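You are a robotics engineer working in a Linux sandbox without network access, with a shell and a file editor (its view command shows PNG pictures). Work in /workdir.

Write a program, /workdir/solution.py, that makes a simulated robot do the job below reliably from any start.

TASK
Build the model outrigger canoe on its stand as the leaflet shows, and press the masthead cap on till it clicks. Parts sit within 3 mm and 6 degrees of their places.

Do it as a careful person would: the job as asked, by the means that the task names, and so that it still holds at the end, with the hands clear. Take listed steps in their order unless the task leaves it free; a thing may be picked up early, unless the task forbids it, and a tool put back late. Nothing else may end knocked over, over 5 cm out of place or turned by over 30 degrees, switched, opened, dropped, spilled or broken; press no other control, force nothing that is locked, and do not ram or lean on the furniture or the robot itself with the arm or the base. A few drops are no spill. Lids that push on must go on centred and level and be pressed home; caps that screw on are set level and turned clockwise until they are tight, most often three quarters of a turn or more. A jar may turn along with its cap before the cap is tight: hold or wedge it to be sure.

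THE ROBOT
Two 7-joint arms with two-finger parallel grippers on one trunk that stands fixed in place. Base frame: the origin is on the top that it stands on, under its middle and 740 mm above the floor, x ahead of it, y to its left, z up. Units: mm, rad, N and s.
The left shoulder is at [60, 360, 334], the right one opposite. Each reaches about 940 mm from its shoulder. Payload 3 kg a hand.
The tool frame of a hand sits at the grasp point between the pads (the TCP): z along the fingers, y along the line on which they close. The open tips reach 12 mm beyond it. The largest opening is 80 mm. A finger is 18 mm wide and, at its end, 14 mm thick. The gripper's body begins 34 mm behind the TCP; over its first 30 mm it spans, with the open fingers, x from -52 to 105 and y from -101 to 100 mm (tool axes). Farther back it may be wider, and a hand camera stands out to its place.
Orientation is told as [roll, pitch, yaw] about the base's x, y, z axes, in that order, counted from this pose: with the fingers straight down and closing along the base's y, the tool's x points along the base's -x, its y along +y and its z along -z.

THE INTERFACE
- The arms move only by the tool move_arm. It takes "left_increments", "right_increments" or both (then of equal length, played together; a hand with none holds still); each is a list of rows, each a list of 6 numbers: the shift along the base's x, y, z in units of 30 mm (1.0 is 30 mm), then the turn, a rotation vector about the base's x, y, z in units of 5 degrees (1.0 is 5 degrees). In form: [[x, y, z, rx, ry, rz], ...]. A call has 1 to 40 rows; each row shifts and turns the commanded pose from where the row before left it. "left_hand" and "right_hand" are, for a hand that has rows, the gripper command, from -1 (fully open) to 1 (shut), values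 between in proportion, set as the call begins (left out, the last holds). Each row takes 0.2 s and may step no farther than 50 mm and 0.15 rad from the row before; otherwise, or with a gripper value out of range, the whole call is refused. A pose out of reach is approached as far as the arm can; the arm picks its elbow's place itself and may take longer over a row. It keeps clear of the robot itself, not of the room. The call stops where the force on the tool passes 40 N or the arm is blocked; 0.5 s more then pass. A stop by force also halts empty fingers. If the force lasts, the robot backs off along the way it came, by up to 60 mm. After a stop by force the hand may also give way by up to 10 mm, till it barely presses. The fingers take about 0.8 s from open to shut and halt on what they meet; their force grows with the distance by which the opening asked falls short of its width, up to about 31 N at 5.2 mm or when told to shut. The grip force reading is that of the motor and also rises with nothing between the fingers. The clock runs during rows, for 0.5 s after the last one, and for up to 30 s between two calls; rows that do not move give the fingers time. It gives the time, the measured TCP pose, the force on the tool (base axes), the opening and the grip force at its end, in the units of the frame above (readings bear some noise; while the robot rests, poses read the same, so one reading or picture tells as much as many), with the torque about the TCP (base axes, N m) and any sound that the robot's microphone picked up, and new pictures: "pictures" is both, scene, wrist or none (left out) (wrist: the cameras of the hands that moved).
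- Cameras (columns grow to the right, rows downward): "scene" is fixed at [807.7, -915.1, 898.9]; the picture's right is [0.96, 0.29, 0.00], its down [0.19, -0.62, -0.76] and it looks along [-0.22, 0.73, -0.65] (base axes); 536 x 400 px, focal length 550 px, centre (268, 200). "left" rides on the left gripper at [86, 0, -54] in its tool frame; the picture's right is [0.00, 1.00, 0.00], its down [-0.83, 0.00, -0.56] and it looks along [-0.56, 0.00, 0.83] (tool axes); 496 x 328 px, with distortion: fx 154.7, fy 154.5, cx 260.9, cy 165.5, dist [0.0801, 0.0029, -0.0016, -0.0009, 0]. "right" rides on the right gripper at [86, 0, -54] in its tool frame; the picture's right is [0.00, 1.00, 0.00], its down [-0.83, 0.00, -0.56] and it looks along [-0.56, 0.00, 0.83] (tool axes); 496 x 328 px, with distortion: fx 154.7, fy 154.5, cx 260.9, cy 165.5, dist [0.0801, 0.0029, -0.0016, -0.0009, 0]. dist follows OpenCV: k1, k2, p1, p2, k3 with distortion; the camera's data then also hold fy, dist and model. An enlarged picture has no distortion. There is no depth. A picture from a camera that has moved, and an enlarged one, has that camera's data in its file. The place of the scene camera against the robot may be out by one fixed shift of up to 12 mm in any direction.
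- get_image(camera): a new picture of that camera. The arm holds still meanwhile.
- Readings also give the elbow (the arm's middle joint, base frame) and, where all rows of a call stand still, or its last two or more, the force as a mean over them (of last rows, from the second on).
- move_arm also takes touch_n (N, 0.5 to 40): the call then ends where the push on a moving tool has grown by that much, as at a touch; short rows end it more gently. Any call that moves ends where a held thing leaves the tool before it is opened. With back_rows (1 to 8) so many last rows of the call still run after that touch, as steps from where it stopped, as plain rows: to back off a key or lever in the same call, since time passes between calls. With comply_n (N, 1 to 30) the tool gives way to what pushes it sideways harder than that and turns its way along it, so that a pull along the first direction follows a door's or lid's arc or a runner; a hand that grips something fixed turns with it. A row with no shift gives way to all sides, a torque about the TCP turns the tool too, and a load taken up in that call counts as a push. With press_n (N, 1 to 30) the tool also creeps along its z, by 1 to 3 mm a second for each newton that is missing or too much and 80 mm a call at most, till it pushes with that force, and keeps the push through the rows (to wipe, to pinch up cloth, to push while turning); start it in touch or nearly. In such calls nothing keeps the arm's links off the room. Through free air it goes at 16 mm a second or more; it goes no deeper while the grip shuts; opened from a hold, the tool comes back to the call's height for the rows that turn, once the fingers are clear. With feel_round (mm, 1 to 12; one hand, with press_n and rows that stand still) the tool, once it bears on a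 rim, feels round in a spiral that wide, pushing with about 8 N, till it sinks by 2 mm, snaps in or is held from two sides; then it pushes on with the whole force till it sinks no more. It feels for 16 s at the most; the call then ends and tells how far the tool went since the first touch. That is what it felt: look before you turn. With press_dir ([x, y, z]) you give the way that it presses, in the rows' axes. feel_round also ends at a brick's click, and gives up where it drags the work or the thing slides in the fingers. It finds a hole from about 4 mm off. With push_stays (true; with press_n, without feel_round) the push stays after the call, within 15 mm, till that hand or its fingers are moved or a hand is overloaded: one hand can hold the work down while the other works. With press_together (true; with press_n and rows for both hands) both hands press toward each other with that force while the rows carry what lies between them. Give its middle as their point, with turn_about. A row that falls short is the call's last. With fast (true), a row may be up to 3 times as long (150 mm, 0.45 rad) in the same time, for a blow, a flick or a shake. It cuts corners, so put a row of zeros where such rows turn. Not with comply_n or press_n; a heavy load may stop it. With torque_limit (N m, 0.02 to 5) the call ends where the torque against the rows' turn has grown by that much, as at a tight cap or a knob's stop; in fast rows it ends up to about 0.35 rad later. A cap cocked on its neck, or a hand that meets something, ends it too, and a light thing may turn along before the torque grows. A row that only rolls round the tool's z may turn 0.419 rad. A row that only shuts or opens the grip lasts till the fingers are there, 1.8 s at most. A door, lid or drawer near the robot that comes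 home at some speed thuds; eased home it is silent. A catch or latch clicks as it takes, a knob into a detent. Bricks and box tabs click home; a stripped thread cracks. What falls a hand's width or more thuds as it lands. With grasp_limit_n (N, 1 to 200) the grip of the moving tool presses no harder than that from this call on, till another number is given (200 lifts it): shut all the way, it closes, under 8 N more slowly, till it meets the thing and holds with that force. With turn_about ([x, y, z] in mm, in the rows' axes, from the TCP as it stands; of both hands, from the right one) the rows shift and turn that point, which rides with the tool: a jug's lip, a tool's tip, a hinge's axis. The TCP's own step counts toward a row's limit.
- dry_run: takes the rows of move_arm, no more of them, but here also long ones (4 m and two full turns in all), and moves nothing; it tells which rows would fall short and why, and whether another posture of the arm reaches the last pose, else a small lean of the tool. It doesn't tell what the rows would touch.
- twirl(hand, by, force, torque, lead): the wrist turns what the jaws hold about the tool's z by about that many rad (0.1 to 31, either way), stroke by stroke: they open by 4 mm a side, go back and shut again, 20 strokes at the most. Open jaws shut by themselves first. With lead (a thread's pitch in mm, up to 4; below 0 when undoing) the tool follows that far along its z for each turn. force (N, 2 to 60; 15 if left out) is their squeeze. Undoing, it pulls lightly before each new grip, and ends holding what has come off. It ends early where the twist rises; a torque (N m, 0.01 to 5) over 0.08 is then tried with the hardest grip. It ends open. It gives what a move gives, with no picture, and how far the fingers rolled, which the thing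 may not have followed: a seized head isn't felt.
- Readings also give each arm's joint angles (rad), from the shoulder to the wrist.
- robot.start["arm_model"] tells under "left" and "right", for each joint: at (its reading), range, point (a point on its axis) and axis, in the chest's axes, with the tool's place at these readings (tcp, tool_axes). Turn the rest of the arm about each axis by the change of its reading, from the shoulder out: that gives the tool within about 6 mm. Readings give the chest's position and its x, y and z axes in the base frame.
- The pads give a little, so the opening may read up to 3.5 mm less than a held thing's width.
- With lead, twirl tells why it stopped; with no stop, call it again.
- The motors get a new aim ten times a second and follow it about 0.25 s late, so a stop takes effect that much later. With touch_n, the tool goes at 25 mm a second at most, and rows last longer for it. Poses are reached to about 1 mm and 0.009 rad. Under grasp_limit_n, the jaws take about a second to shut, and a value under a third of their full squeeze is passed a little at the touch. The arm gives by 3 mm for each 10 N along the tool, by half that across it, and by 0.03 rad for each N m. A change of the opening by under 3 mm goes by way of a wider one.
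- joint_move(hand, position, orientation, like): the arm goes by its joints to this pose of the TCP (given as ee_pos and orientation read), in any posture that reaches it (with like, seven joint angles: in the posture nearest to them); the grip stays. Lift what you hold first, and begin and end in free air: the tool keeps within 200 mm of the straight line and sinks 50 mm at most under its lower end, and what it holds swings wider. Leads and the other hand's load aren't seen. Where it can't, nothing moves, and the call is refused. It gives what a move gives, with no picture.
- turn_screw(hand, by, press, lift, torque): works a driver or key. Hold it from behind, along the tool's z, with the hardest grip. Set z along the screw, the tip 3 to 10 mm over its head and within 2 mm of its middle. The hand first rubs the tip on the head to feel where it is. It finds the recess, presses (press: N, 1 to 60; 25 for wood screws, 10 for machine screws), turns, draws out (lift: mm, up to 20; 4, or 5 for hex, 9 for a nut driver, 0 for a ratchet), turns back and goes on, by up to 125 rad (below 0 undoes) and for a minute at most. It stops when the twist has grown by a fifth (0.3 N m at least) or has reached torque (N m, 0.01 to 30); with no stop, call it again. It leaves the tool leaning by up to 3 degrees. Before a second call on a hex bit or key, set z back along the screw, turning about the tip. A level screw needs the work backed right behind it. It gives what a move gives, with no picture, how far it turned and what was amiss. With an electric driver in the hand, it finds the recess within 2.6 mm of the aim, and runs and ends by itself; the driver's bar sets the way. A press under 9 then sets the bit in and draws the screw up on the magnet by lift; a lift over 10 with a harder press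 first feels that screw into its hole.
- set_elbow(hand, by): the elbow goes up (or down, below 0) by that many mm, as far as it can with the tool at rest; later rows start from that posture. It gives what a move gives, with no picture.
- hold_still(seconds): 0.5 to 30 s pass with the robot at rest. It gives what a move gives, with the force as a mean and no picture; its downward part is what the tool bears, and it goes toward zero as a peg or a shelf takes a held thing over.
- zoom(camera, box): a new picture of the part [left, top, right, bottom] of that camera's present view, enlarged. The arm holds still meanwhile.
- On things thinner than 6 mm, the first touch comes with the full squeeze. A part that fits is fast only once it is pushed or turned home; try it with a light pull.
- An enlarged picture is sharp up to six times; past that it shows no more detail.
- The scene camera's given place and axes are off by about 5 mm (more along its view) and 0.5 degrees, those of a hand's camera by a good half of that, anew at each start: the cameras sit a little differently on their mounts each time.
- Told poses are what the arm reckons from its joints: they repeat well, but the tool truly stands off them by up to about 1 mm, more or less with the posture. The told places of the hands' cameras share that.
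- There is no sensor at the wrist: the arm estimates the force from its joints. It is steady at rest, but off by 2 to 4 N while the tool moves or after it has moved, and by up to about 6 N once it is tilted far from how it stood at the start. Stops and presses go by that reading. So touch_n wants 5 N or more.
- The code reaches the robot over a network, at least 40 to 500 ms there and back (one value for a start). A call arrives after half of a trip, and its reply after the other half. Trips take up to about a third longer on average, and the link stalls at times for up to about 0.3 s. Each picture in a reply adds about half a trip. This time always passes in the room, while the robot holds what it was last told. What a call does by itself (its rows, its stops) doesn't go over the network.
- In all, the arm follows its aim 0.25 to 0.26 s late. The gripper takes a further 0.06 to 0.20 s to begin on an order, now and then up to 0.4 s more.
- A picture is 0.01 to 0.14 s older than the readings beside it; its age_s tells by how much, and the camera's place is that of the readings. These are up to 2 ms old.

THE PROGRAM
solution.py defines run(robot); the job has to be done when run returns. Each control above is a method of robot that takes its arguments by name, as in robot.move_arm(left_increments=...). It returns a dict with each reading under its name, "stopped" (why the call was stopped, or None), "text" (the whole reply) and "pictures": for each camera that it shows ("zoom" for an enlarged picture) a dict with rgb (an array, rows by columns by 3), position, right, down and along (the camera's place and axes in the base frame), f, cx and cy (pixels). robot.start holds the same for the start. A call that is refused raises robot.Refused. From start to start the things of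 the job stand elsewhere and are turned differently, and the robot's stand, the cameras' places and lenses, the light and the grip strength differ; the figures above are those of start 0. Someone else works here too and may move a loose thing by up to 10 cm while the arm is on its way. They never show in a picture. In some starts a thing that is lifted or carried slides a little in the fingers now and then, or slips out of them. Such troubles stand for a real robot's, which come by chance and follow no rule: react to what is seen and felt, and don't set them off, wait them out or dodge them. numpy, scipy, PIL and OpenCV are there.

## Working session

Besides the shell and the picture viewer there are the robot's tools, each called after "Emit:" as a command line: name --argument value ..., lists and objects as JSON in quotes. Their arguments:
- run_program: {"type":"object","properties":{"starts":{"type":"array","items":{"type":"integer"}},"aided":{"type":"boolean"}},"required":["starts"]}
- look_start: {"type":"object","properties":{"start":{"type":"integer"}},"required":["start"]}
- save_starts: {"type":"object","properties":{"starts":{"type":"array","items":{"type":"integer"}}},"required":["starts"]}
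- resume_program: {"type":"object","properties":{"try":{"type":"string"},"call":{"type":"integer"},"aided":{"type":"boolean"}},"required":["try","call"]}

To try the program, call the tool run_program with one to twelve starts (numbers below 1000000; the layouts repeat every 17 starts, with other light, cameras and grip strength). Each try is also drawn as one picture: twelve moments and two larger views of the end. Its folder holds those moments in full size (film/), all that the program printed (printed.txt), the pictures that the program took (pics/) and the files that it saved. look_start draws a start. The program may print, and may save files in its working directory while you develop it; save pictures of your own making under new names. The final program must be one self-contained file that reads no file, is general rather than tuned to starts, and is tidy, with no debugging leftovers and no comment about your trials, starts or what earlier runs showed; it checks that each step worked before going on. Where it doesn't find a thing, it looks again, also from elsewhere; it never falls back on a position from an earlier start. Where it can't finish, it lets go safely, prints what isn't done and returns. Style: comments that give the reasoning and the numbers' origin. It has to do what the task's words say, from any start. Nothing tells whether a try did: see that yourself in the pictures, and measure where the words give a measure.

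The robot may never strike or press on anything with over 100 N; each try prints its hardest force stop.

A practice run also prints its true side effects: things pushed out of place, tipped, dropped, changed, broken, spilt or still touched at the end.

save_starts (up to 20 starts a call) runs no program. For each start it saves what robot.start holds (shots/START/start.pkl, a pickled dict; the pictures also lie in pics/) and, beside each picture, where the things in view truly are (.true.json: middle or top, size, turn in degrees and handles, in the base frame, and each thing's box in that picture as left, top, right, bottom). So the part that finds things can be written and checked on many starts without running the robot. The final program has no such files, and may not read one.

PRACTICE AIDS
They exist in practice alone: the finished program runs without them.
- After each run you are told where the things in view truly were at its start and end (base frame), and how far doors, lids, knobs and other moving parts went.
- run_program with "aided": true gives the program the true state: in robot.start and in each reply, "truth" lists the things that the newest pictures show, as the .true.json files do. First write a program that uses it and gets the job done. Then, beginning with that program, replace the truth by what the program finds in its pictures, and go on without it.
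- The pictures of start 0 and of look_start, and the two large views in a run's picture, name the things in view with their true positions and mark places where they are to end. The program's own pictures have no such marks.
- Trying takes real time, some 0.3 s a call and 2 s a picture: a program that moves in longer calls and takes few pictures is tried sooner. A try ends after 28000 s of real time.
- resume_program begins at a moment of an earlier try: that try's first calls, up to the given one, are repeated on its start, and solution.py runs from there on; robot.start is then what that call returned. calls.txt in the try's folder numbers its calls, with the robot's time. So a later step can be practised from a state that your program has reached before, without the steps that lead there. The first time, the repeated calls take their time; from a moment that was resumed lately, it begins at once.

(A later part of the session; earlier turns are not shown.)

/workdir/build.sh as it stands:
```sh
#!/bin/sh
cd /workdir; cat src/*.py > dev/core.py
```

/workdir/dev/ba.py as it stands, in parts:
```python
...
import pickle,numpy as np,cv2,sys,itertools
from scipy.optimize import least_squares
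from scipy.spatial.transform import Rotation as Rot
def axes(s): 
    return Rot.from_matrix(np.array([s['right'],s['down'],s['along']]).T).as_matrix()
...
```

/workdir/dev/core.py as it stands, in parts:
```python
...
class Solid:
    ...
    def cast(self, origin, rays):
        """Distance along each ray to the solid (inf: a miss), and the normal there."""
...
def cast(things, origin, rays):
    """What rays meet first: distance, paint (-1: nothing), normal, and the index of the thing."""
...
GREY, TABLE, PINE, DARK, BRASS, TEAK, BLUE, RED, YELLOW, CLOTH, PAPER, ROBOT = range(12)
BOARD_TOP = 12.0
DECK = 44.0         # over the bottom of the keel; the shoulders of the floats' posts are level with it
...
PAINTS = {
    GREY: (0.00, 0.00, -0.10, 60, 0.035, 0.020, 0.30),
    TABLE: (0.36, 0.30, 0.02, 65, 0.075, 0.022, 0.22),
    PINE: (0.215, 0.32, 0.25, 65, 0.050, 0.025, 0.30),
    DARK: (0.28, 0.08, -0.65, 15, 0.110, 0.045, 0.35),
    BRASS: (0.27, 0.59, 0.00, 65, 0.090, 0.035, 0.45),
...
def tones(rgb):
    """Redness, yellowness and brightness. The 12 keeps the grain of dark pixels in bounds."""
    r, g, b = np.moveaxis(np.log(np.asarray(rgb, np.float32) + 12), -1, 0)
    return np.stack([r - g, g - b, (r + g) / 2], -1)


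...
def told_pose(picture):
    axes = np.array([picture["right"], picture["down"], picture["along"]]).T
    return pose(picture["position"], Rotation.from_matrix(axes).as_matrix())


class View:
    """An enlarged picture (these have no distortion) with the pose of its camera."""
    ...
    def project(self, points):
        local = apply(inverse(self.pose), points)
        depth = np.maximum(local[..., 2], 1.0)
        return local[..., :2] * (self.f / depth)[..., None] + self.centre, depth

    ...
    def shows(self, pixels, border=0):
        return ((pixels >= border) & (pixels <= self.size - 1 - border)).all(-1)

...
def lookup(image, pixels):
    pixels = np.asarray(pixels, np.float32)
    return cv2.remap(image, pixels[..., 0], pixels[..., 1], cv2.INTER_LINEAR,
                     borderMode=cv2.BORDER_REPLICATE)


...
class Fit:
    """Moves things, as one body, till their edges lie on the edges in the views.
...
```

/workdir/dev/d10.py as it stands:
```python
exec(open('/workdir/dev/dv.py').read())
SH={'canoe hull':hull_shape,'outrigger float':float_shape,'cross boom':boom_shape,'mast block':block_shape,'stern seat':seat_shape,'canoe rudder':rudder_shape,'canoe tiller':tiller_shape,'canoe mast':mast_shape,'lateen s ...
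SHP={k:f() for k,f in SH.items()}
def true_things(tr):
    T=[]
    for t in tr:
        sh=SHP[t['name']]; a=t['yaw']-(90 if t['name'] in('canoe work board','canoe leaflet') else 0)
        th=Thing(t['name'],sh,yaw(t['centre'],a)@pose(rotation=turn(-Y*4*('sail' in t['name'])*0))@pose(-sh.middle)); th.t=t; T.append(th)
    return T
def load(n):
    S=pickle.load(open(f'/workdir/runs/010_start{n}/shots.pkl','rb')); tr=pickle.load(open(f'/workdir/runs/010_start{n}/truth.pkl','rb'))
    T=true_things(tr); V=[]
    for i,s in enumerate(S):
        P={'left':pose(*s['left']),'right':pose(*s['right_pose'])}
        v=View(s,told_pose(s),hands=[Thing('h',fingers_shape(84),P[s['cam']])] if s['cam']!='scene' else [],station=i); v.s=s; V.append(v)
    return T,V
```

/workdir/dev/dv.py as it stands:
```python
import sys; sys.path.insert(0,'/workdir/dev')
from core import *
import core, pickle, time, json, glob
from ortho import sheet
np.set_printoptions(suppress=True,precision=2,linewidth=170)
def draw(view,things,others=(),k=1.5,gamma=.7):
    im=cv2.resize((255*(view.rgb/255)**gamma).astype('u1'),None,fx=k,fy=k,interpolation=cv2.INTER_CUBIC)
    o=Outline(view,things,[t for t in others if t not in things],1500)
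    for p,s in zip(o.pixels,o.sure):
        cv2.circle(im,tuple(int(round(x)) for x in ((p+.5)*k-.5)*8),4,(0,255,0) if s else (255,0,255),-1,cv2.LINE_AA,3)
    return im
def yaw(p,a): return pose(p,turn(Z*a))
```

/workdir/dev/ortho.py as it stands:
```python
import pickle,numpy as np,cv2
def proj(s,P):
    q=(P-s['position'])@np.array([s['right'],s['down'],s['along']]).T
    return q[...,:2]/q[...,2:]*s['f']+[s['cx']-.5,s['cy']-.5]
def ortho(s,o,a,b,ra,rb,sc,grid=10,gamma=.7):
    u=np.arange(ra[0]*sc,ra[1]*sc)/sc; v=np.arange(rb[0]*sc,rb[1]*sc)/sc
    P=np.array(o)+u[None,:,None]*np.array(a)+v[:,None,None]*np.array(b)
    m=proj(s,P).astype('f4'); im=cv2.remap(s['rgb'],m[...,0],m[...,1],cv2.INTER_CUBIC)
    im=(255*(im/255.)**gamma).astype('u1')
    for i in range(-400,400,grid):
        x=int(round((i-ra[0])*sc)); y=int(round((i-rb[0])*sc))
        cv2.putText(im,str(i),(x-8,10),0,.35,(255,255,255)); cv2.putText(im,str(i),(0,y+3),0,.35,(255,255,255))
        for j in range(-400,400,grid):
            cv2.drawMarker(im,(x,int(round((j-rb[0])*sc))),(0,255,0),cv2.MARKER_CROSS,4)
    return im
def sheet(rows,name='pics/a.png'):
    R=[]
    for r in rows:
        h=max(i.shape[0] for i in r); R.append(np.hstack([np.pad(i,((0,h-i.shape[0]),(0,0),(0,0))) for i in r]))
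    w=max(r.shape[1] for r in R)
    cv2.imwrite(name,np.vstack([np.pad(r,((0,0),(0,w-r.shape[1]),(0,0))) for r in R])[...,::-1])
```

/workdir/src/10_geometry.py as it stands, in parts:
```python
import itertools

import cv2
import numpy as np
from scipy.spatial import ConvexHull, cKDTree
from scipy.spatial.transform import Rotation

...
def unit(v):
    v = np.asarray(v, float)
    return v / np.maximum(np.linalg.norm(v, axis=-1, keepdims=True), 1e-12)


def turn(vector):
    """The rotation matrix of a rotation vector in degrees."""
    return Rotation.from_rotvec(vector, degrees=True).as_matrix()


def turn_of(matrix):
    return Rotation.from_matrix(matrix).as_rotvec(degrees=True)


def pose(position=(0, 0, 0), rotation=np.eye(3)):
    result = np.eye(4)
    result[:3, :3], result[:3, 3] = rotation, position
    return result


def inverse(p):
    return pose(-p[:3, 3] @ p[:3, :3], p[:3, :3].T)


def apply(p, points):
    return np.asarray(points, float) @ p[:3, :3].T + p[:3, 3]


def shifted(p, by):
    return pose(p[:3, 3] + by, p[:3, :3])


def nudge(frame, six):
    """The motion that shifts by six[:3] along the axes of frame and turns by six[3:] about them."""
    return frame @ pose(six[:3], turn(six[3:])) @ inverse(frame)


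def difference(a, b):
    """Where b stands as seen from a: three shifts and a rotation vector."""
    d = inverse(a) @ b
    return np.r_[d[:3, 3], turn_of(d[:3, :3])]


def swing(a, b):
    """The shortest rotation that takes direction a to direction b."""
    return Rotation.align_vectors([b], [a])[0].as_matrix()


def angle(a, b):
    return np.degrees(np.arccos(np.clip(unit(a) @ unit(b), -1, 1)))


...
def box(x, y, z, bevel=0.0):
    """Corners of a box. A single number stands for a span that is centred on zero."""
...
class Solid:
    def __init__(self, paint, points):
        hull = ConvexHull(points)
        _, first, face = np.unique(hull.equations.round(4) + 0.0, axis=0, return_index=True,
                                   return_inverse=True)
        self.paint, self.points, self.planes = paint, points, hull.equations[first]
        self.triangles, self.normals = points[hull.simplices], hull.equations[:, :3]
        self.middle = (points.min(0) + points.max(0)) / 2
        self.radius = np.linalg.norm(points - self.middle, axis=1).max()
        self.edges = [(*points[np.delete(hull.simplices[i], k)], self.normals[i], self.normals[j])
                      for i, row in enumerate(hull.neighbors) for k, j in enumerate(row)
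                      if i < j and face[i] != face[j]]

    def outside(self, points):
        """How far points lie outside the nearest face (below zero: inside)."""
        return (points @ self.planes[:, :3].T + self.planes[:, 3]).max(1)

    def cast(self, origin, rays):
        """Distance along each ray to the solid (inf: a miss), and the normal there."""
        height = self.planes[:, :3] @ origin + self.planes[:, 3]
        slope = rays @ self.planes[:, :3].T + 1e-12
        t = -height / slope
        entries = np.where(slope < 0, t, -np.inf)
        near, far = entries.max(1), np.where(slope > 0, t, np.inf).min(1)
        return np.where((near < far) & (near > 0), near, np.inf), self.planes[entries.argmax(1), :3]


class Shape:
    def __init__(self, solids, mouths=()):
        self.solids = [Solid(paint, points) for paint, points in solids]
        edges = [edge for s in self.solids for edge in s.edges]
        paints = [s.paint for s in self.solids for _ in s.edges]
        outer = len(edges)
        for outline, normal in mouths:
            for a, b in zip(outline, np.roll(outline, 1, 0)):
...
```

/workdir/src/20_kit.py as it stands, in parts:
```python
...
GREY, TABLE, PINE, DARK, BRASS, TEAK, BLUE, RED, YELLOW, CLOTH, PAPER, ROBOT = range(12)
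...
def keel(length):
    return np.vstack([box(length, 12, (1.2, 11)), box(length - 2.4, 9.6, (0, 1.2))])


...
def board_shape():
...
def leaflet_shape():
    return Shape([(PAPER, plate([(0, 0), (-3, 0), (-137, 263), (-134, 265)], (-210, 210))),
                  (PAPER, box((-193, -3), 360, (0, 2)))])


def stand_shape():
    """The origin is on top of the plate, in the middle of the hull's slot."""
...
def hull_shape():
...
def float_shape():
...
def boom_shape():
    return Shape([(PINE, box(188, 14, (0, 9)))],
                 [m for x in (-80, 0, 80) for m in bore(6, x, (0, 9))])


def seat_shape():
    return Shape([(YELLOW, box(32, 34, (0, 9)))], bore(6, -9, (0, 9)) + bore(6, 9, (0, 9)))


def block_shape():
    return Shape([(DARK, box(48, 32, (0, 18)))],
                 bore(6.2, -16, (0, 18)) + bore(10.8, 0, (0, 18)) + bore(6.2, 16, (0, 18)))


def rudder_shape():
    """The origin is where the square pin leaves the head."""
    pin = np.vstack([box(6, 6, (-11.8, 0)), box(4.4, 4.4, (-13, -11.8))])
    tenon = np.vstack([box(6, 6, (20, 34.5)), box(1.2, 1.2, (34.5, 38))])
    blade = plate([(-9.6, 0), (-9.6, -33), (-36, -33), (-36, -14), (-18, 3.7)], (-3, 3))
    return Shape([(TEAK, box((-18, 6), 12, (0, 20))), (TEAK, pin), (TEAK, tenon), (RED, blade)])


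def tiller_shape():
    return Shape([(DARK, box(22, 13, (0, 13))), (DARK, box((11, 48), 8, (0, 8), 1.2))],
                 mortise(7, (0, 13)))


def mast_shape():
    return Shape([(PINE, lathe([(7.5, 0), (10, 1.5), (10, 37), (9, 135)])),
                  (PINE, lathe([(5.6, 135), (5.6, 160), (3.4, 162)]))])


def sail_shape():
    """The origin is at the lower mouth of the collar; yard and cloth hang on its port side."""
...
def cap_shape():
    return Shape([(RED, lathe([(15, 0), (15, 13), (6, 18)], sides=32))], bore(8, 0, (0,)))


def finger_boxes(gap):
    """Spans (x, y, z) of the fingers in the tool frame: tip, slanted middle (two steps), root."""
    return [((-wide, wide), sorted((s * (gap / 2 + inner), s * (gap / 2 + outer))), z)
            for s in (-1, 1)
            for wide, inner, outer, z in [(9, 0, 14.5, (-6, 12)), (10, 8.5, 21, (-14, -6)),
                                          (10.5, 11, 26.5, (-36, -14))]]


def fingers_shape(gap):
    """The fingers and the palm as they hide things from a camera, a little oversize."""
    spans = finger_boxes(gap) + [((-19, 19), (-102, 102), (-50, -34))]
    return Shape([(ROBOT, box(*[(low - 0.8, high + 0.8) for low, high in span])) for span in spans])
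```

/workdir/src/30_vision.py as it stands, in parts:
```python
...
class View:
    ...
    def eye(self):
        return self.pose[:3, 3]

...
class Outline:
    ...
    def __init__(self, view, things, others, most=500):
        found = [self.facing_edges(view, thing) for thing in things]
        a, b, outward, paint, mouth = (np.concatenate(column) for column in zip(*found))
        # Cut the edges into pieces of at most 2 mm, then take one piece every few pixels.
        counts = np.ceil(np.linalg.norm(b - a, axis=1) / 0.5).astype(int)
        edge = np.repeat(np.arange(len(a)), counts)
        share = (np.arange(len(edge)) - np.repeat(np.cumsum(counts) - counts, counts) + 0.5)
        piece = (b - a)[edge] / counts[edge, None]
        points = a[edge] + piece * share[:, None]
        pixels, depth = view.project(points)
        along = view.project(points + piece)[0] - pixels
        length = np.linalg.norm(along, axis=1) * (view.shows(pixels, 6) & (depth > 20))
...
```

View /workdir/pics/a.png

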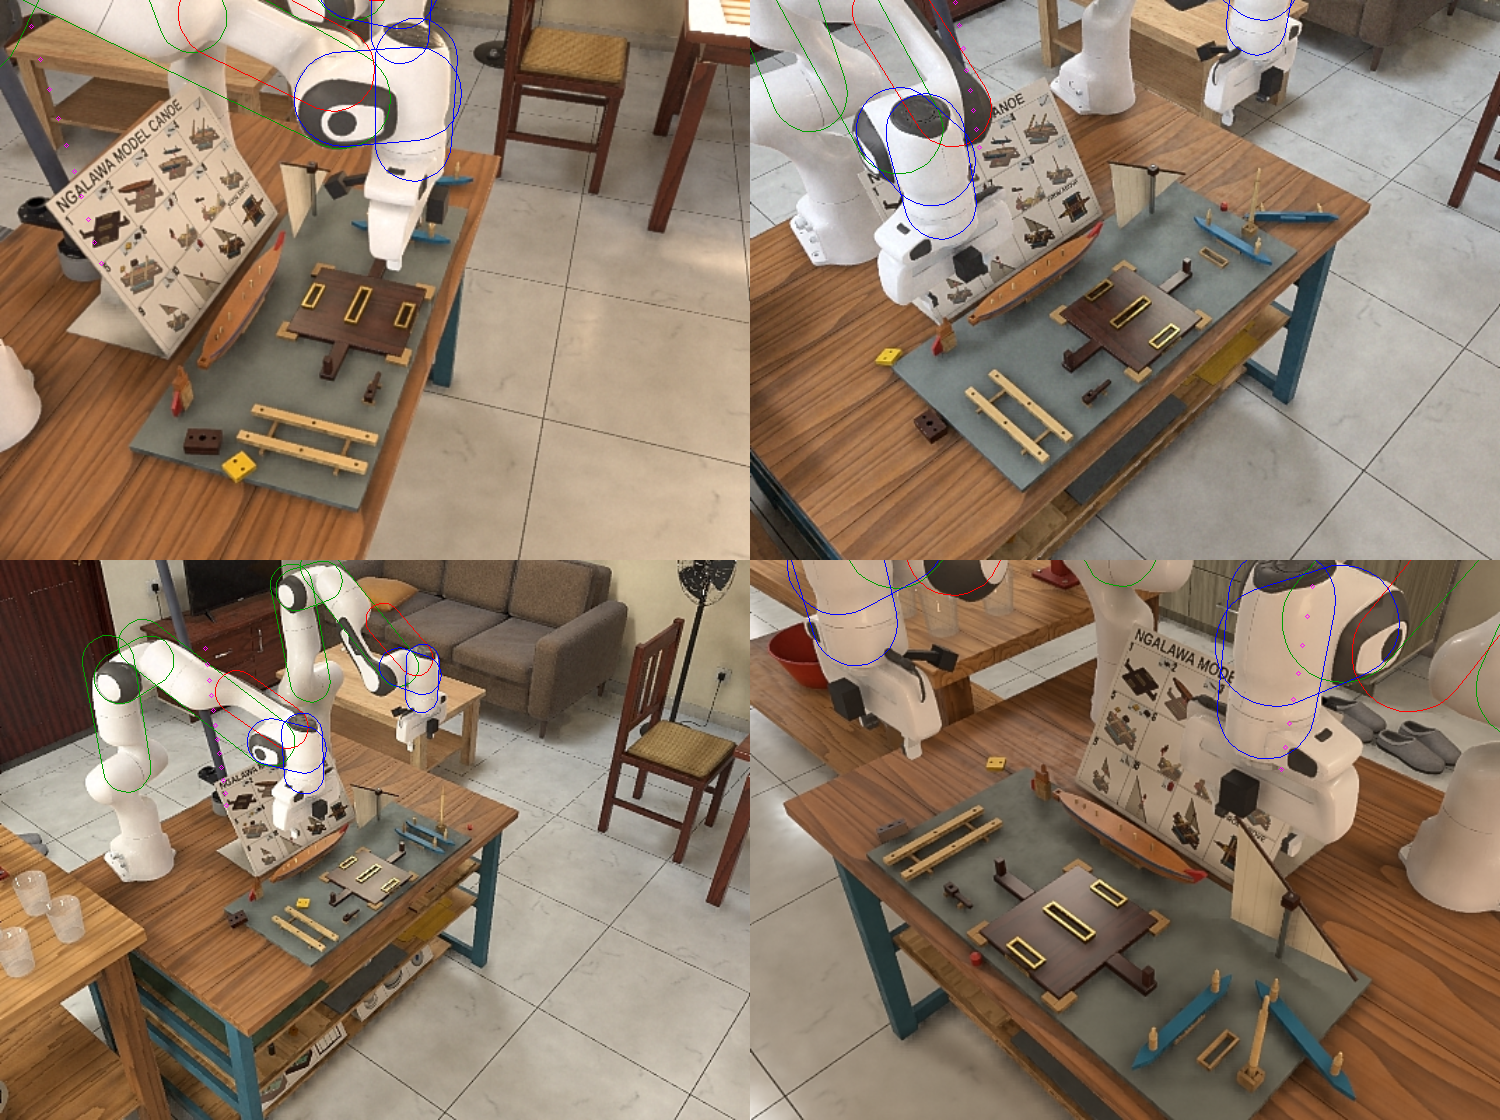

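```bash
cd /workdir && python3 - <<'E'
import re
p='src/10_geometry.py'; s=open(p).read()
s=s.replace("from scipy.spatial import ConvexHull, cKDTree\n","from scipy.optimize import least_squares\nfrom scipy.spatial import ConvexHull\n")
s=s.replace("import itertools\n","import functools\nimport itertools\n")
s=s.replace('''def inverse(p):''','''def upright(position, yaw=0.0):
    return pose(position, turn(yaw * Z))


def inverse(p):''')
s=s.replace('''    return np.asarray(points, float) @ p[:3, :3].T + p[:3, 3]
''','''    """Points as moved by a pose, or by each of a stack of poses."""
    offset = p[:3, 3] if p.ndim == 2 else p[:, None, :3, 3]
    return np.asarray(points, float) @ np.swapaxes(p[..., :3, :3], -1, -2) + offset
''')
s=s.replace('''        self.triangles, self.normals = points[hull.simplices], hull.equations[:, :3]
''','''        self.triangles, self.normals = points[hull.simplices], hull.equations[:, :3]
        self.volume, self.centre = hull.volume, points[hull.vertices].mean(0)
''')
s=s.replace('''        self.radius = np.linalg.norm(points - self.middle, axis=1).max()


class Thing:''','''        self.radius = np.linalg.norm(points - self.middle, axis=1).max()
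        self.centre_of_mass = np.average([s.centre for s in self.solids], 0,
                                         [s.volume for s in self.solids])

    @functools.lru_cache(maxsize=None)
    def skin(self, count):
        """About so many points strewn evenly over the surface, with their normals and paints."""
        random = np.random.default_rng(0)
        triangles = np.vstack([s.triangles for s in self.solids])
        normals = np.vstack([s.normals for s in self.solids])
        paints = np.array([s.paint for s in self.solids for _ in s.normals])
        areas = np.linalg.norm(np.cross(*(triangles[:, k] - triangles[:, 0] for k in (1, 2))), axis=1)
        pick = np.searchsorted(np.cumsum(areas) / areas.sum(), (np.arange(count) + 0.5) / count)
        points = (random.dirichlet((1, 1, 1), count)[..., None] * triangles[pick]).sum(1)
        bare = np.all([s.outside(points + 0.05 * normals[pick]) > 0 for s in self.solids], 0)
        return points[bare], normals[pick][bare], paints[pick][bare]

    def touches(self, points, margin):
        for solid in self.solids:
            low, high = solid.points.min(0) - margin, solid.points.max(0) + margin
            if (solid.outside(points[((points > low) & (points < high)).all(1)]) < margin).any():
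                return True
        return False


class Thing:''')
open(p,'w').write(s)
p='src/30_vision.py'; s=open(p).read()
s=s.replace("pieces of at most 2 mm","pieces of at most 0.5 mm")
open(p,'w').write(s)
E
cat > src/22_parts.py <<'E'
# ----------------------------------------------------------------------------------------------
# Parts: how each can be gripped, how it can lie, and how it goes into the model.
# ----------------------------------------------------------------------------------------------

PAD_SIDE = 18.0     # the pads are square
PAD_MIDDLE = 3.0    # so far beyond the TCP, since the tips reach 12 mm beyond it


def turns_about(*axes, centre=(0, 0, 0)):
    """No turn at all, and half turns about these axes."""
    return [np.eye(4)] + [nudge(pose(centre), np.r_[0, 0, 0, 180 * axis]) for axis in axes]


ROUND = [upright((0, 0, 0), yaw) for yaw in range(0, 360, 30)]


class Kind:
    """What equal parts have in common.

    paint   the colour to look for
    twins   the turns after which the part is the same as before
    sites   where it can be gripped: (closing axis, box between the pads, extra cost)
    keys    the points that have to meet a peg, hole or slot
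    depth   how far it goes down from there to its seat
    homes   its places in the holders of the board, in the board's frame"""

    def __init__(self, name, shape, paint, twins, sites, keys, depth, homes=()):
        self.name, self.shape, self.paint, self.twins = name, shape, paint, np.array(twins)
        self.sites, self.keys, self.depth, self.homes = sites, np.array(keys, float), depth, homes
        self.is_round = twins is ROUND

    @functools.cached_property
    def grips(self):
        """Tool poses in the part's frame, with the widths between the pads and their costs."""
        ticks = (np.arange(9) - 4) * PAD_SIDE / 9
        pad = np.array([(x, 0, z) for x in ticks for z in ticks])
        poses, widths, costs = [], [], []
        for axis, corners, extra in self.sites:
            middle, size = corners.mean(0), np.ptp(corners, axis=0)
            # A pad may overhang a small face, so that the fingertips keep off what lies below.
            spans = [[0] if closing else np.linspace(-s / 2, s / 2, 9) if s > 40
                     else np.arange(-s / 2 - 4, s / 2 + 5.1, 1.5 if s < 25 else 4)
                     for closing, s in zip(axis, size)]
            spots = np.array(list(itertools.product(*spans)))
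            lever = np.linalg.norm(np.cross(middle + spots - self.shape.centre_of_mass, Z), axis=1)
            for side, pitch in itertools.product((axis, -axis), np.arange(0, 360, 7.5)):
                axes = turn(pitch * axis) @ np.array([np.cross(side, -Z), side, -Z]).T
                inside = np.clip((size / 2 - np.abs(spots[:, None] + pad @ axes.T)) / 2 + 0.5, 0, 1)
                area = inside.prod(2).mean(1) * PAD_SIDE ** 2
                share = area / np.minimum(size, PAD_SIDE)[axis == 0].prod()
                for k in np.flatnonzero(share > 0.35):
                    poses.append(pose(middle + spots[k] - PAD_MIDDLE * axes[:, 2], axes))
                    widths.append(size @ axis)
                    costs.append(extra + 3 * (1 - min(share[k], 1)) ** 2 + lever[k] / 60)
        return np.array(poses), np.array(widths), np.array(costs)

    @functools.cached_property
    def rests(self):
        """The rotations in which it lies still on level ground, the most upright one first."""
        hull = Solid(self.paint, self.shape.corners)
        normals, centre = hull.planes[:, :3], self.shape.centre_of_mass
        heights = -(normals @ centre + hull.planes[:, 3])
        stable = hull.outside(centre + heights[:, None] * normals) < 1e-3
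        downs = []
        for down in normals[stable][np.argsort(heights[stable].round(1) + normals[stable, 2] / 50)]:
            if all(angle(self.twins[:, :3, :3] @ down, other).min() > 20 for other in downs):
                downs.append(down)
        return [swing(down, -Z) for down in sorted(downs, key=lambda down: down[2])]


HULL = Kind("hull", hull_shape(), TEAK, turns_about(),
            [(Y, box(90, 46, (35, DECK)), 0), (X, box((-10.6, 26.6), 4, (45, 53.5)), 1.5)],
            [(-40, 0, 0), (40, 0, 0)], 8, [upright((-120, -60, BOARD_TOP), 90)])
FLOAT = Kind("float", float_shape(), BLUE, turns_about(Z),
             [(Y, box(90, 20, (10, 20)), 0), (X, box((55, 65), 4, (21, DECK)), 0.5)],
             [(-25, 0, 0), (25, 0, 0)], 8, [upright((65, y, BOARD_TOP)) for y in (225, 280)])
BOOM = Kind("boom", boom_shape(), PINE, turns_about(Z, X, Y, centre=4.5 * Z),
            [(Y, box(90, 14, (0, 9)), 0), (Z, box(90, 14, (0, 9)), 0)],
            [(-80, 0, 0), (80, 0, 0)], 13, [upright((70, y, 19)) for y in (-255, -305)])
SEAT = Kind("seat", seat_shape(), YELLOW, turns_about(Z, X, Y, centre=4.5 * Z),
            [(axis, box(32, 34, (0, 9)), 0) for axis in (X, Y)], [(-9, 0, 0), (9, 0, 0)], 9)
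BLOCK = Kind("mast block", block_shape(), DARK, turns_about(Z, X, Y, centre=9 * Z),
             [(axis, box(48, 32, (0, 18)), 0) for axis in (X, Y)], [(-16, 0, 0), (16, 0, 0)], 12)
RUDDER = Kind("rudder", rudder_shape(), RED, turns_about(),
              [(Y, box((-18, 6), 12, (2, 20)), 0), (X, box((-18, 6), 12, (5, 20)), 0.7)],
              [(-3, 0, -13), (3, 0, -13)], 13, [upright((-130, -260, 48), 90)])
TILLER = Kind("tiller", tiller_shape(), DARK, turns_about(),
              [(Y, box(22, 13, (0, 13)), 0), (X, box((-11, 48), 6, (1, 7)), 1)],
              [(-3, 0, 0), (3, 0, 0)], 18, [upright((130, -178, 19), 90)])
MAST = Kind("mast", mast_shape(), PINE, ROUND, [(Y, box(4, 9.2, (70, 135)), 0)],
            [(0, 0, 0)], 18, [upright((70, 332, BOARD_TOP))])
# On its post the sail hangs 4 degrees out of level.
SAIL = Kind("sail", sail_shape(), CLOTH, turns_about(),
            [(X, box(17.5, 17, (0, 16)), 0), (Y, box(8, (-8.5, 14), (4, 12)), 1)],
            [(0, 0, 0)], 27, [upright((-115, 245, 112.5), 90) @ pose(rotation=turn(-4 * Y))])
CAP = Kind("cap", cap_shape(), RED, ROUND, [(Y, box(4, 15, (0, 13)), 0)], [(0, 0, 0)], 10)


class Part(Thing):
    def __init__(self, kind):
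        super().__init__(kind.name, kind.shape)
        self.kind = kind

    def nearest_twin(self, place):
        """Of the poses in which the part looks as it does at place, the one nearest to its own."""
        if self.kind.is_round:
            return pose(place[:3, 3], swing(self.pose[:3, 2], place[:3, 2]) @ self.pose[:3, :3])
        return max(place @ self.kind.twins, key=lambda p: np.sum(p[:3, :3] * self.pose[:3, :3]))

    def offset_from(self, place):
        """How far the part is from a place, in mm and in degrees."""
        off = difference(self.nearest_twin(place), self.pose)
        return np.linalg.norm(off[:3]), np.linalg.norm(off[3:])


E
cat > src/40_room.py <<'E'
# ----------------------------------------------------------------------------------------------
# Keeping clear. The scene is a map of heights, so from any free pose the way straight up is free.
# ----------------------------------------------------------------------------------------------

# Margins in mm. Things are located to about 0.5 mm and the arm is true to about 1 mm at rest;
# on its way it cuts corners, and its links are modelled only roughly.
FINGER_MARGIN, PALM_MARGIN, TRAVEL_MARGIN = 1, 3, 12


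def box_skin(spans, spacing):
    ticks = [np.linspace(low, high, int(np.ceil((high - low) / spacing)) + 1) for low, high in spans]
    points = np.array(list(itertools.product(*ticks)))
    return points[((points == points[0]) | (points == points[-1])).any(1)]


# The hand behind its fingers, measured in pictures from the other hand (tool frame).
PALM_BOXES = [((-19, 19), (-102, 102), (-48, -34)), ((-31, 31), (-104, 104), (-110, -48)),  # body
              ((-52, -28), (-17, 17), (-83, -45)),                                     # plug box
              ((75, 110), (-12, 12), (-84, -50)), ((30, 85), (-8, 8), (-96, -66)),     # camera
              ((-45, 45), (-102, 88), (-150, -108))]                                   # flange
PALM_SKIN = np.vstack([box_skin(spans, 8) for spans in PALM_BOXES])


@functools.lru_cache(maxsize=None)
def finger_skin(gap):
    return np.vstack([box_skin(spans, 3.7) for spans in finger_boxes(gap)])


@functools.lru_cache(maxsize=40)
def footprint(shape, pose_bytes):
    """The top of each solid of a shape on a 1 mm grid, with the grid's lowest corner."""
    where, patches = np.frombuffer(pose_bytes).reshape(4, 4), []
    for solid in shape.solids:
        points = apply(where, solid.points)[:, :2]
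        low, high = np.floor(points.min(0)).astype(int), np.ceil(points.max(0)).astype(int)
        x, y = np.ogrid[low[0]:high[0] + 1, low[1]:high[1] + 1]
        top, bottom = np.inf, -np.inf
        for a, b, c, d in solid.planes @ inverse(where) + (0, 0, 1e-7, 0):
            level = -(a * x + b * y + d) / c
            top, bottom = (np.minimum(top, level), bottom) if c > 0 else (top, np.maximum(bottom, level))
        patches.append((low, np.where(top >= bottom, top, 0).astype(np.float32)))
    return patches


class Relief:
    CORNER, SIZE = np.array([-200, -900]), (1300, 1800)     # covers all that the arms can reach

    def __init__(self, things):
        self.heights, self.padded = np.zeros(self.SIZE, np.float32), {}
        for thing in things:
            for low, patch in footprint(thing.shape, thing.pose.tobytes()):
                x, y = low - self.CORNER
                area = self.heights[x:x + patch.shape[0], y:y + patch.shape[1]]
                if area.shape == patch.shape:
                    np.maximum(area, patch, out=area)

    def under(self, points, margin):
        """The highest ground within margin of points; with a margin below zero, the lowest."""
        if margin not in self.padded:
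            window = np.ones((2 * abs(margin) + 1,) * 2, np.uint8)
            self.padded[margin] = (cv2.dilate if margin > 0 else cv2.erode)(self.heights, window)
        x, y = (np.clip(points[..., k] - self.CORNER[k] + 0.5, 0, self.SIZE[k] - 1).astype(int)
                for k in (0, 1))
        return self.padded[margin][x, y]

    def room(self, points, margin):
        """How far points could sink and still keep the margin (below zero: they are too low)."""
        return (points[..., 2] - self.under(points, margin)).min(-1) - margin

    def admits(self, tool, gap):
        return (self.room(apply(tool, finger_skin(gap)), FINGER_MARGIN) >= 0
                and self.room(apply(tool, PALM_SKIN), PALM_MARGIN) >= 0)


E
cat > src/45_chain.py <<'E'
# ----------------------------------------------------------------------------------------------
# The arm's joints, to foresee its posture, and ways through the air.
# ----------------------------------------------------------------------------------------------

DOWN = np.diag([-1.0, 1.0, -1.0])       # the tool's axes at orientation zero

# The lower half of a ball of radius 1, with points close enough that no mast fits between them.
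DOME = np.array([(x, y, -np.sqrt(max(0, 1 - x * x - y * y))) for x in np.linspace(-1, 1, 7)
                 for y in np.linspace(-1, 1, 7) if x * x + y * y < 1.01])


class Chain:
    LIMIT_MARGIN = 0.12     # rad; at a joint's limit the arm would swing its elbow far out

    def __init__(self, model, chest):
        self.zero, self.limits = np.array(model["at"]), np.array(model["range"]).T
        self.points, self.axes = apply(chest, model["point"]), unit(model["axis"]) @ chest[:3, :3].T
        axes = Rotation.from_matrix(np.transpose(model["tool_axes"])).as_matrix()
        self.tool = chest @ pose(model["tcp"], axes)

    def forward(self, joints):
        """The tool's pose, and a point on each joint's axis with its direction."""
        turns = Rotation.from_rotvec(self.axes * (joints - self.zero)[:, None]).as_matrix()
        rotation, shift, points, axes = np.eye(3), np.zeros(3), [], []
        for point, axis, turned in zip(self.points, self.axes, turns):
            points.append(rotation @ point + shift)
            axes.append(rotation @ axis)
            rotation = rotation @ turned
            shift = points[-1] - rotation @ point
        return pose(shift, rotation) @ self.tool, np.array(points), np.array(axes)

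    def follow(self, joints, target):
        """The joints after a short step, or None. Like the robot, it moves them the least."""
        for _ in range(8):
            tool, points, axes = self.forward(joints)
            error = np.r_[(target - tool)[:3, 3] / 300,
                          np.radians(turn_of(target[:3, :3] @ tool[:3, :3].T))]
            if np.linalg.norm(error) < 0.003:
                spare = np.minimum(joints - self.limits[0], self.limits[1] - joints)
                return joints if spare.min() > 0 else None
            slope = np.vstack([np.cross(axes, tool[:3, 3] - points).T / 300, axes.T])
            joints = joints + slope.T @ np.linalg.solve(slope @ slope.T + 0.004 * np.eye(6), error)
        return None

    def spare(self, joints):
        """How far the joint that is nearest to its limit can still go, less the margin."""
        return np.minimum(joints - self.limits[0], self.limits[1] - joints).min() - self.LIMIT_MARGIN

    def underside(self, joints):
        """Points under the links, taken as rows of balls whose sizes were read from pictures."""
        tool, points, axes = self.forward(joints)
        elbow, wrist = points[3], points[4]
        back = axes[4] * np.sign(axes[4] @ (elbow - wrist))
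        links = [(points[1], elbow, 70), (wrist + 384 * back, wrist + 190 * back, 58),
                 (wrist + 150 * back, wrist, 56),
                 (wrist + 150 * back + 70 * axes[5], wrist + 80 * axes[5], 50),
                 (*apply(tool, [-140 * Z, -250 * Z]), 47)]
        return np.vstack([centre + radius * DOME for a, b, radius in links
                          for centre in np.linspace(a, b, 4)])

    def trace(self, joints, path, relief):
        """The joints at the end of a path, or None if the arm cannot safely follow it."""
        least = min(0.0, self.spare(joints) - 0.03)
        for tool in path:
            joints = self.follow(joints, tool)
            if (joints is None or self.spare(joints) < least
                    or relief.room(self.underside(joints), TRAVEL_MARGIN) < 0):
                return None
        return joints


def line(a, b, step=30.0, turn_step=8.0):
    """Poses in even steps from a (left out) to b."""
    off = difference(a, b)
    count = int(np.ceil(max(np.linalg.norm(off[:3]) / step, np.linalg.norm(off[3:]) / turn_step, 1)))
    return [a @ pose(off[:3] * share, turn(off[3:] * share))
            for share in np.arange(1, count + 1) / count]


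def yaw_and_lean(tool):
    lean = swing(-Z, tool[:3, 2])
    level = lean.T @ tool[:3, :3] @ DOWN
    return turn_of(level)[2], turn_of(lean) @ level


def crossings(a, b):
    """Level paths from over a to over b: turning either way round; evenly, late or early."""
    (yaw, lean), (yaw_b, lean_b) = yaw_and_lean(a), yaw_and_lean(b)
    short, way = (yaw_b - yaw + 180) % 360 - 180, (b - a)[:3, 3] * (1, 1, 0)
    for spin, (begin, end) in itertools.product((short, short - np.copysign(360, short)),
                                                ((0, 1), (0.5, 1), (0, 0.5))):
        turning = abs(spin) + np.linalg.norm(lean_b - lean)
        shares = np.linspace(0, 1, 2 + int(max(np.linalg.norm(way) / 24, turning / 8 / (end - begin))))
        turned = np.clip((shares - begin) / (end - begin), 0, 1)
        yield [pose(a[:3, 3] + s * way,
                    turn((yaw + t * spin) * Z) @ turn(lean + t * (lean_b - lean)) @ DOWN)
               for s, t in zip(shares, turned)]


def route(chain, joints, a, b, relief, skin):
    """Up from a and across to over b, no higher than skin (tool frame) needs in order to pass.

    Gives the two legs and the joints down at b, or None."""
    options = []
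    for path in crossings(a, b):
        rise = max(0, (b - a)[2, 3], -relief.room(apply(np.array(path), skin), TRAVEL_MARGIN).min())
        # The links may need more height than the hand does. A row counts as 2 mm of height.
        options += [(rise + more + 2 * len(path), rise + more, path) for more in (0, 70)]
    for _, rise, path in sorted(options, key=lambda option: option[0]):
        across = [shifted(tool, rise * Z) for tool in path]
        up = line(a, across[0])
        arrival = chain.trace(joints, up + across[::2] + line(across[-1], b), relief)
        if arrival is not None:
            return up, across[1:], arrival
    return None


E
./build.sh && python3 - <<'E'
exec(open('dev/dv.py').read())
for k in (HULL,FLOAT,BOOM,SEAT,BLOCK,RUDDER,TILLER,MAST,SAIL,CAP):
    t=time.time(); g=k.grips; print(k.name,len(g[0]),round(time.time()-t,2),k.shape.centre_of_mass,[tuple((-r[2]).round(2).tolist()) for r in k.rests])
E
```

```text
hull 20832 0.2 [10.21 -0.   32.25] [(-0.0, -0.0, -1.0), (0.01, 0.9, -0.44), (0.01, -0.9, -0.44), (-1.0, -0.0, -0.0), (-0.02, 0.53, 0.85), (-0.02, -0.53, 0.85), (-0.01, -0.0, 1.0)]
float 27064 0.27 [-0.  0. 16.] [(-0.0, -0.0, -1.0), (-0.0, -1.0, -0.0), (-1.0, -0.0, -0.0), (0.0, -0.0, 1.0)]
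boom 16608 0.19 [0.  0.  4.5] [(-0.0, -0.0, -1.0), (-0.0, -1.0, -0.0), (-1.0, -0.0, -0.0)]
seat 21680 0.22 [0.  0.  4.5] [(-0.0, -0.0, -1.0), (-1.0, -0.0, -0.0), (-0.0, -1.0, -0.0)]
mast block 22688 0.26 [0. 0. 9.] [(-0.0, -0.0, -1.0), (-0.0, -1.0, -0.0), (-1.0, -0.0, -0.0)]
rudder 37912 0.45 [-11.99   0.    -0.1 ] [(-0.0, -0.0, -1.0), (0.97, -0.0, -0.25), (-0.0, -1.0, -0.09), (0.0, 1.0, -0.09), (-0.88, -0.0, 0.47)]
tiller 31056 0.33 [11.04  0.    5.56] [(-0.0, -0.0, -1.0), (0.07, -1.0, -0.0), (0.07, 1.0, -0.0), (-1.0, -0.0, -0.0), (1.0, -0.0, -0.0), (0.14, -0.0, 0.99)]
mast 7776 0.08 [-0.   -0.   50.11] [(-0.0, -0.0, -1.0), (-0.99, -0.13, 0.01), (0.0, -0.0, 1.0)]
sail 29280 0.34 [-21.76   9.35 -11.07] [(-0.19, -0.98, -0.02), (-0.01, 1.0, -0.01)]
cap 12352 0.12 [-0.   -0.   10.33] [(-0.0, -0.0, -1.0), (-0.1, -1.0, -0.0), (-0.71, 0.22, 0.67), (0.0, -0.0, 1.0)]
```

```bash
cd /workdir && python3 - <<'E'
p='src/22_parts.py'; s=open(p).read()
s=s.replace('''        stable = hull.outside(centre + heights[:, None] * normals) < 1e-3
''','''        # Nothing stays balanced with its weight higher up than the hull has on its keel.
        stable = (hull.outside(centre + heights[:, None] * normals) < 1e-3) & (heights < 33)
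''')
open(p,'w').write(s)
E
cat > src/50_arm.py <<'E'
# ----------------------------------------------------------------------------------------------
# One arm with its hand and camera.
# ----------------------------------------------------------------------------------------------

class Trouble(Exception):
    """Something did not go as planned; the message says what was seen or felt."""


class Arm:
    OPEN = 80.0

    def __init__(self, robot, side):
        self.robot, self.side = robot, side
        start = robot.start
        chest = pose(start["chest position"], np.transpose(start["chest axes"]))
        self.chain = Chain(start["arm_model"][side], chest)
        self.read(start)
        self.aim = self.tool                # rows count from the last aim, not from the tool
        self.lens = start["pictures"][side]
        self.mount = inverse(self.tool) @ told_pose(self.lens)
        self.grey = None                    # the board's colour in this camera
        self.station = None                 # stands for the present pose once the arm is at rest
        # Out of the other arm's way, and higher than anything on the table.
        self.outward = np.sign(self.chain.points[0, 1])
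        self.parking = pose(self.chain.points[0] * (1, 1, 0) + (330, 70 * self.outward, 370), DOWN)
        self.is_parked, self.parked_joints = False, None

    def read(self, reply):
        self.reply = reply
        axes = Rotation.from_euler("xyz", reply[self.side + "_orientation"]).as_matrix() @ DOWN
        self.tool = pose(reply[self.side + "_ee_pos"], axes)
        self.joints = np.array(reply[self.side + "_joint angles"])
        self.force = np.array(reply[self.side + "_force"])
        self.gap = reply[self.side + "_finger_gap"]

    def move(self, path, gap=None, **options):
        """Goes through the poses of path, one a row. Gives why it was stopped, or None."""
        self.station, self.is_parked = None, False
        if gap is not None:
            options[self.side + "_hand"] = float(np.clip(1 - 2 * gap / self.OPEN, -1, 1))
        for first in range(0, len(path), 40):
            aims = [self.aim, *path[first:first + 40]]
            rows = [np.r_[(b - a)[:3, 3] / 30, turn_of(b[:3, :3] @ a[:3, :3].T) / 5].tolist()
                    for a, b in zip(aims, aims[1:])]
            self.read(self.robot.move_arm(**{self.side + "_increments": rows}, **options))
            if self.reply["stopped"]:
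                self.aim = self.tool
                return self.reply["stopped"]
            self.aim = aims[-1]
        return None

    def travel(self, *legs, gap=None):
        """Moves through free air. The arm lags by a row and a half, so it waits at each corner."""
        stopped = self.move([tool for leg in legs for tool in leg + leg[-1:] * 2], gap)
        miss = np.linalg.norm((self.aim - self.tool)[:3, 3])
        if stopped or miss > 12:
            self.aim = self.tool
            raise Trouble(f"the {self.side} arm did not arrive: {stopped or f'{miss:.0f} mm short'}")

    def open(self, gap):
        self.move([self.aim] * 3, gap)

    def settle(self):
        """The arm creeps on for a second or so after a move; pictures need it at rest."""
        for _ in range(0 if self.station else 5):
            before = self.tool
            self.read(self.robot.hold_still(seconds=0.5))
            if np.abs(difference(before, self.tool)).max() < 0.25:
                break
        self.station = self.station or object()

    def straighten(self):
        """Undoes the twist that the upper arm and forearm gather from move to move."""
        like = self.joints * (0, 1, 0, 1, 0, 1, 0)
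        self.read(self.robot.joint_move(hand=self.side, position=self.parking[:3, 3].tolist(),
                                        orientation=[0, 0, 0], like=like.tolist()))
        self.aim, self.station = self.parking, None

    def look(self, points=None):
        """A picture that is enlarged as far as it can be with these points in it."""
        self.settle()
        where = self.tool @ self.mount
        size = np.array(self.lens["rgb"].shape[1::-1], float)
        low, span = np.zeros(2), size
        if points is not None:
            local = apply(inverse(where), points)
            slopes = np.clip(local[:, :2] / np.maximum(local[:, 2:], 1), -2, 2)
            slopes *= 1 + self.lens.get("dist", [0])[0] * (slopes ** 2).sum(1, keepdims=True)
            pixels = np.clip(slopes * self.lens["f"] + (self.lens["cx"], self.lens["cy"]), 0, size)
            span = size * np.clip((np.ptp(pixels, axis=0) / size).max(), 1 / 6, 1)
            low = np.clip((pixels.min(0) + pixels.max(0) - span) / 2, 0, size - span)
        reply = self.robot.zoom(camera=self.side, box=np.r_[low, low + span].round().tolist())
        return View(reply["pictures"]["zoom"], where, self.grey, [self.fingers()], self.station)

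    def fingers(self):
        return Thing("fingers", fingers_shape(round(self.gap)), self.tool)


def around(points, margin):
    """The points, each moved by margin along and against every axis."""
    return (np.reshape(points, (-1, 1, 3)) + margin * np.vstack([np.eye(3), -np.eye(3)])).reshape(-1, 3)


E
sed -i 's/^def fingers_shape(gap):/@functools.lru_cache(maxsize=None)\ndef fingers_shape(gap):/' src/20_kit.py
cat > src/35_search.py <<'E'
# ----------------------------------------------------------------------------------------------
# Finding things whose place is not known.
# ----------------------------------------------------------------------------------------------

def from_above(view, image, points):
    """What an image of a view shows at points, and whether the view takes them in."""
    pixels, depth = view.project(points)
    return lookup(image, pixels), view.shows(pixels) & (depth > 20)


def cover(view, solids, grow=0):
    """A mask of the pixels that (pose, solid) pairs take up."""
    mask = np.zeros(view.size[::-1], np.uint8)
    for where, solid in solids:
        pixels, depth = view.project(apply(where, solid.points))
        if depth.max() > 20:
            cv2.fillConvexPoly(mask, cv2.convexHull(np.rint(pixels).astype(np.int32)), 1)
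    return cv2.dilate(mask, np.ones((2 * grow + 1,) * 2, np.uint8)) > 0


def find_board(views):
    """A rough pose of the board: a grey oblong on brown wood, with the dark stand to one side."""
    cell = 6
    ticks = np.arange(-120, 121) * cell
    grid = np.stack(np.meshgrid(ticks + 500, ticks, BOARD_TOP, indexing="ij"), -1)[:, :, 0]
    total, count = 0.0, 1e-3
    for view in views:
        hidden = cover(view, [(hand.pose, s) for hand in view.hands for s in hand.shape.solids], 3)
        image = np.dstack([tones(cv2.blur(view.rgb, (3, 3))), hidden])
        seen, inside = from_above(view, image.astype(np.float32), grid)
        weight = (inside * (1 - seen[..., 3]))[..., None]
        total, count = total + weight * seen[..., :3], count + weight
    mosaic = np.where(count > 0.5, total / count, total.sum((0, 1)) / count.sum())

    rim = np.stack(np.meshgrid(ticks[88:-88], ticks[54:-54], 0, indexing="ij"), -1)[:, :, 0]
    eye, things = 1e5 * Z, [Thing("", BOARD, np.eye(4)), Thing("", STAND, STAND_ON_BOARD)]
    paints = cast(things, eye, unit(rim.reshape(-1, 3) - eye))[1]
    template = np.float32([PAINTS.get(p, PAINTS[TABLE])[:3] for p in paints]).reshape(rim.shape)

    matches, trust = [], np.float32([1, 1, 0.5])    # shade changes brightness more than hue
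    for yaw in range(0, 360, 3):
        spin = cv2.getRotationMatrix2D((120, 120), -yaw, 1)
        turned = cv2.warpAffine(np.float32(mosaic), spin, (241, 241), borderMode=cv2.BORDER_REPLICATE)
        likeness = cv2.matchTemplate(turned * trust, template * trust, cv2.TM_CCOEFF_NORMED)
        best = np.unravel_index(likeness.argmax(), likeness.shape)
        offset = (best - (np.array(likeness.shape) - 1) / 2) * cell
        matches.append((likeness.max(), upright((500, 0, 0), yaw) @ pose((*offset, 0))))
    return max(matches, key=lambda match: match[0])[1]


E
cat >> src/20_kit.py <<'E'
BOARD, STAND, LEAFLET = board_shape(), stand_shape(), leaflet_shape()
STAND_ON_BOARD = upright((55, 0, 24), 90)       # between the four corner pieces


E
cat > src/60_bench.py <<'E'
# ----------------------------------------------------------------------------------------------
# The bench: both arms, and where everything is.
# ----------------------------------------------------------------------------------------------

FLAT = np.array([1, 1, 0.01, 0.01, 0.01, 0.25])     # spread of a big thing that lies flat, per mm


class Bench:
    def __init__(self, robot):
        self.arms = [Arm(robot, side) for side in ("left", "right")]
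        self.board, self.stand = Thing("board", BOARD), Thing("stand", STAND)

    def calibrate(self, arm):
        """Finds how the camera truly sits on its hand, from four views of the stand.

        The stand lies level at a known height, which gives the camera's height and tilt; turning
        the hand gives its offset, and shifting the hand gives its turn."""
        views, tools, fits = [], [], []
        for yaw in (30, -30, -90, -150):
            axes = turn(yaw * arm.outward * Z) @ DOWN
            place = self.stand.pose[:3, 3] * (1, 1, 0) + 30 * axes[:, 0] + 235 * Z
            if not views:
                arm.travel(line(arm.aim, pose(place + 100 * Z, axes)))
            arm.travel(line(arm.aim, pose(place, axes)))
            views.append(arm.look(around(self.stand.corners, 15)))
            tools.append(arm.tool)
            Fit([self.stand, self.board], views[-1:], [], (6, 6, 2, 0.4, 0.4, 1.5), self.stand.pose)
            fit = Fit([self.stand], views[-1:], [self.board], (3, 3, 3, 1, 1, 1), self.stand.pose, False)
            log("cal", arm.side, fit.score, fit.count, self.stand.pose[:3, 3])
            if fit.score > 0.5:
                fits.append((arm.tool, inverse(views[-1].pose) @ self.stand.pose,
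                             fit.covariance + np.diag([0.25] * 3 + [0.06] * 3) ** 2))
        if len(fits) < 3:
            raise Trouble(f"the {arm.side} camera does not make out the stand")
        level = upright((*self.stand.pose[:2, 3], STAND_ON_BOARD[2, 3]),
                        turn_of(self.stand.pose[:3, :3])[2])

        def unpack(x):
            return arm.mount @ pose(x[:3], turn(x[3:6])), level @ upright((*x[6:8], 0), x[8])

        def misses(x):
            mount, stand = unpack(x)
            return np.concatenate([x[:6] / np.repeat([3, 0.4], 3)] + [
                np.linalg.solve(np.linalg.cholesky(covariance), difference(tool @ mount @ seen, stand))
                for tool, seen, covariance in fits])

        result = least_squares(misses, np.zeros(9), loss="soft_l1")
        arm.mount, self.stand.pose = unpack(result.x)
        log("mount", result.x, self.stand.pose[:3, 3], [difference(t @ arm.mount @ s, self.stand.pose) for t, s, _ in fits])
        for view, tool in zip(views, tools):
            view.pose = tool @ arm.mount
        return views


E
cat > dev/hooks.py <<'E'
# development only: logging
import pickle, time, numpy as np
np.set_printoptions(suppress=True, precision=2, linewidth=200)
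_LOG=[None]
def _f(a):
    if isinstance(a,(float,np.floating)): return f'{a:.2f}'
    if isinstance(a,(list,tuple)): return '['+' '.join(_f(x) for x in a)+']'
    if isinstance(a,np.ndarray) and a.ndim==1: return '('+' '.join(f'{x:.1f}' if abs(x)>=10 else f'{x:.2f}' for x in a)+')'
    return str(a)
def log(*a):
    if _LOG[0] is None: _LOG[0]=open('log.txt','w')
    print(*[_f(x) for x in a],file=_LOG[0],flush=True)
def pack(v): return dict(rgb=v.rgb.astype('u1'),pose=v.pose,f=v.f,cx=v.centre[0]+.5,cy=v.centre[1]+.5,grey=v.grey,hands=[(2*(h.shape.solids[3].points[:,1].min()+.8),h.pose) for h in v.hands],station=id(v.station))
E
cat > /tmp/run.py <<'E'
def run(robot):
    b=Bench(robot); V=[]
    for a in b.arms:
        a.travel(line(a.aim,a.parking)); log(a.joints); a.straighten(); log(a.joints,a.reply['text'][:150],difference(a.tool,a.parking))
    wide=[a.look() for a in b.arms]
    b.board.pose=find_board(wide); b.stand.pose=b.board.pose@STAND_ON_BOARD
    log('board',b.board.pose[:3,3],turn_of(b.board.pose[:3,:3]))
    for a,v in zip(b.arms,wide):
        pts=apply(b.board.pose,[(x,y,BOARD_TOP) for x in range(-150,151,10) for y in range(-340,341,10) if abs(y)>110])
        c,ins=from_above(v,v.rgb,pts[None]); a.grey=v.grey=np.median(c[ins],0); log('grey',a.grey)
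    f=Fit([b.board,b.stand],wide,[],8*FLAT); log(f.score,b.board.pose[:3,3])
    for a in b.arms:
        V+=b.calibrate(a)
        up=shifted(a.aim,100*Z); a.travel(line(a.aim,up),line(up,a.parking)); a.straighten()
    for a in b.arms:
        for x in((-330,-50),(-80,200)):
            for y in((-20,290),(250,560)):
                V.append(a.look(b.board.pose[:3,3]+box(x,np.multiply(y,a.outward),0)))
    pickle.dump(dict(views=[pack(v) for v in wide+V],board=b.board.pose,stand=b.stand.pose,joints=[a.joints for a in b.arms],mounts=[a.mount for a in b.arms]),open('survey.pkl','wb'))
E
./build.sh; cat dev/hooks.py dev/core.py /tmp/run.py > solution.py; python3 - <<'E'
exec(open('dev/d10.py').read())
for n in (0,2,3,4):
    T,V=load(n); t=time.time(); p=find_board([V[1],V[4]]); print(n,p[:3,3],turn_of(p[:3,:3]),time.time()-t)
E
```

```text
0 [452.  12.   0.] [0. 0. 0.] 0.8180932998657227
2 [ 548. -138.    0.] [0. 0. 0.] 0.8585684299468994
3 [548.  12.   0.] [0. 0. 0.] 0.8270218372344971
4 [500. -90.   0.] [0. 0. 0.] 0.8232667446136475
```

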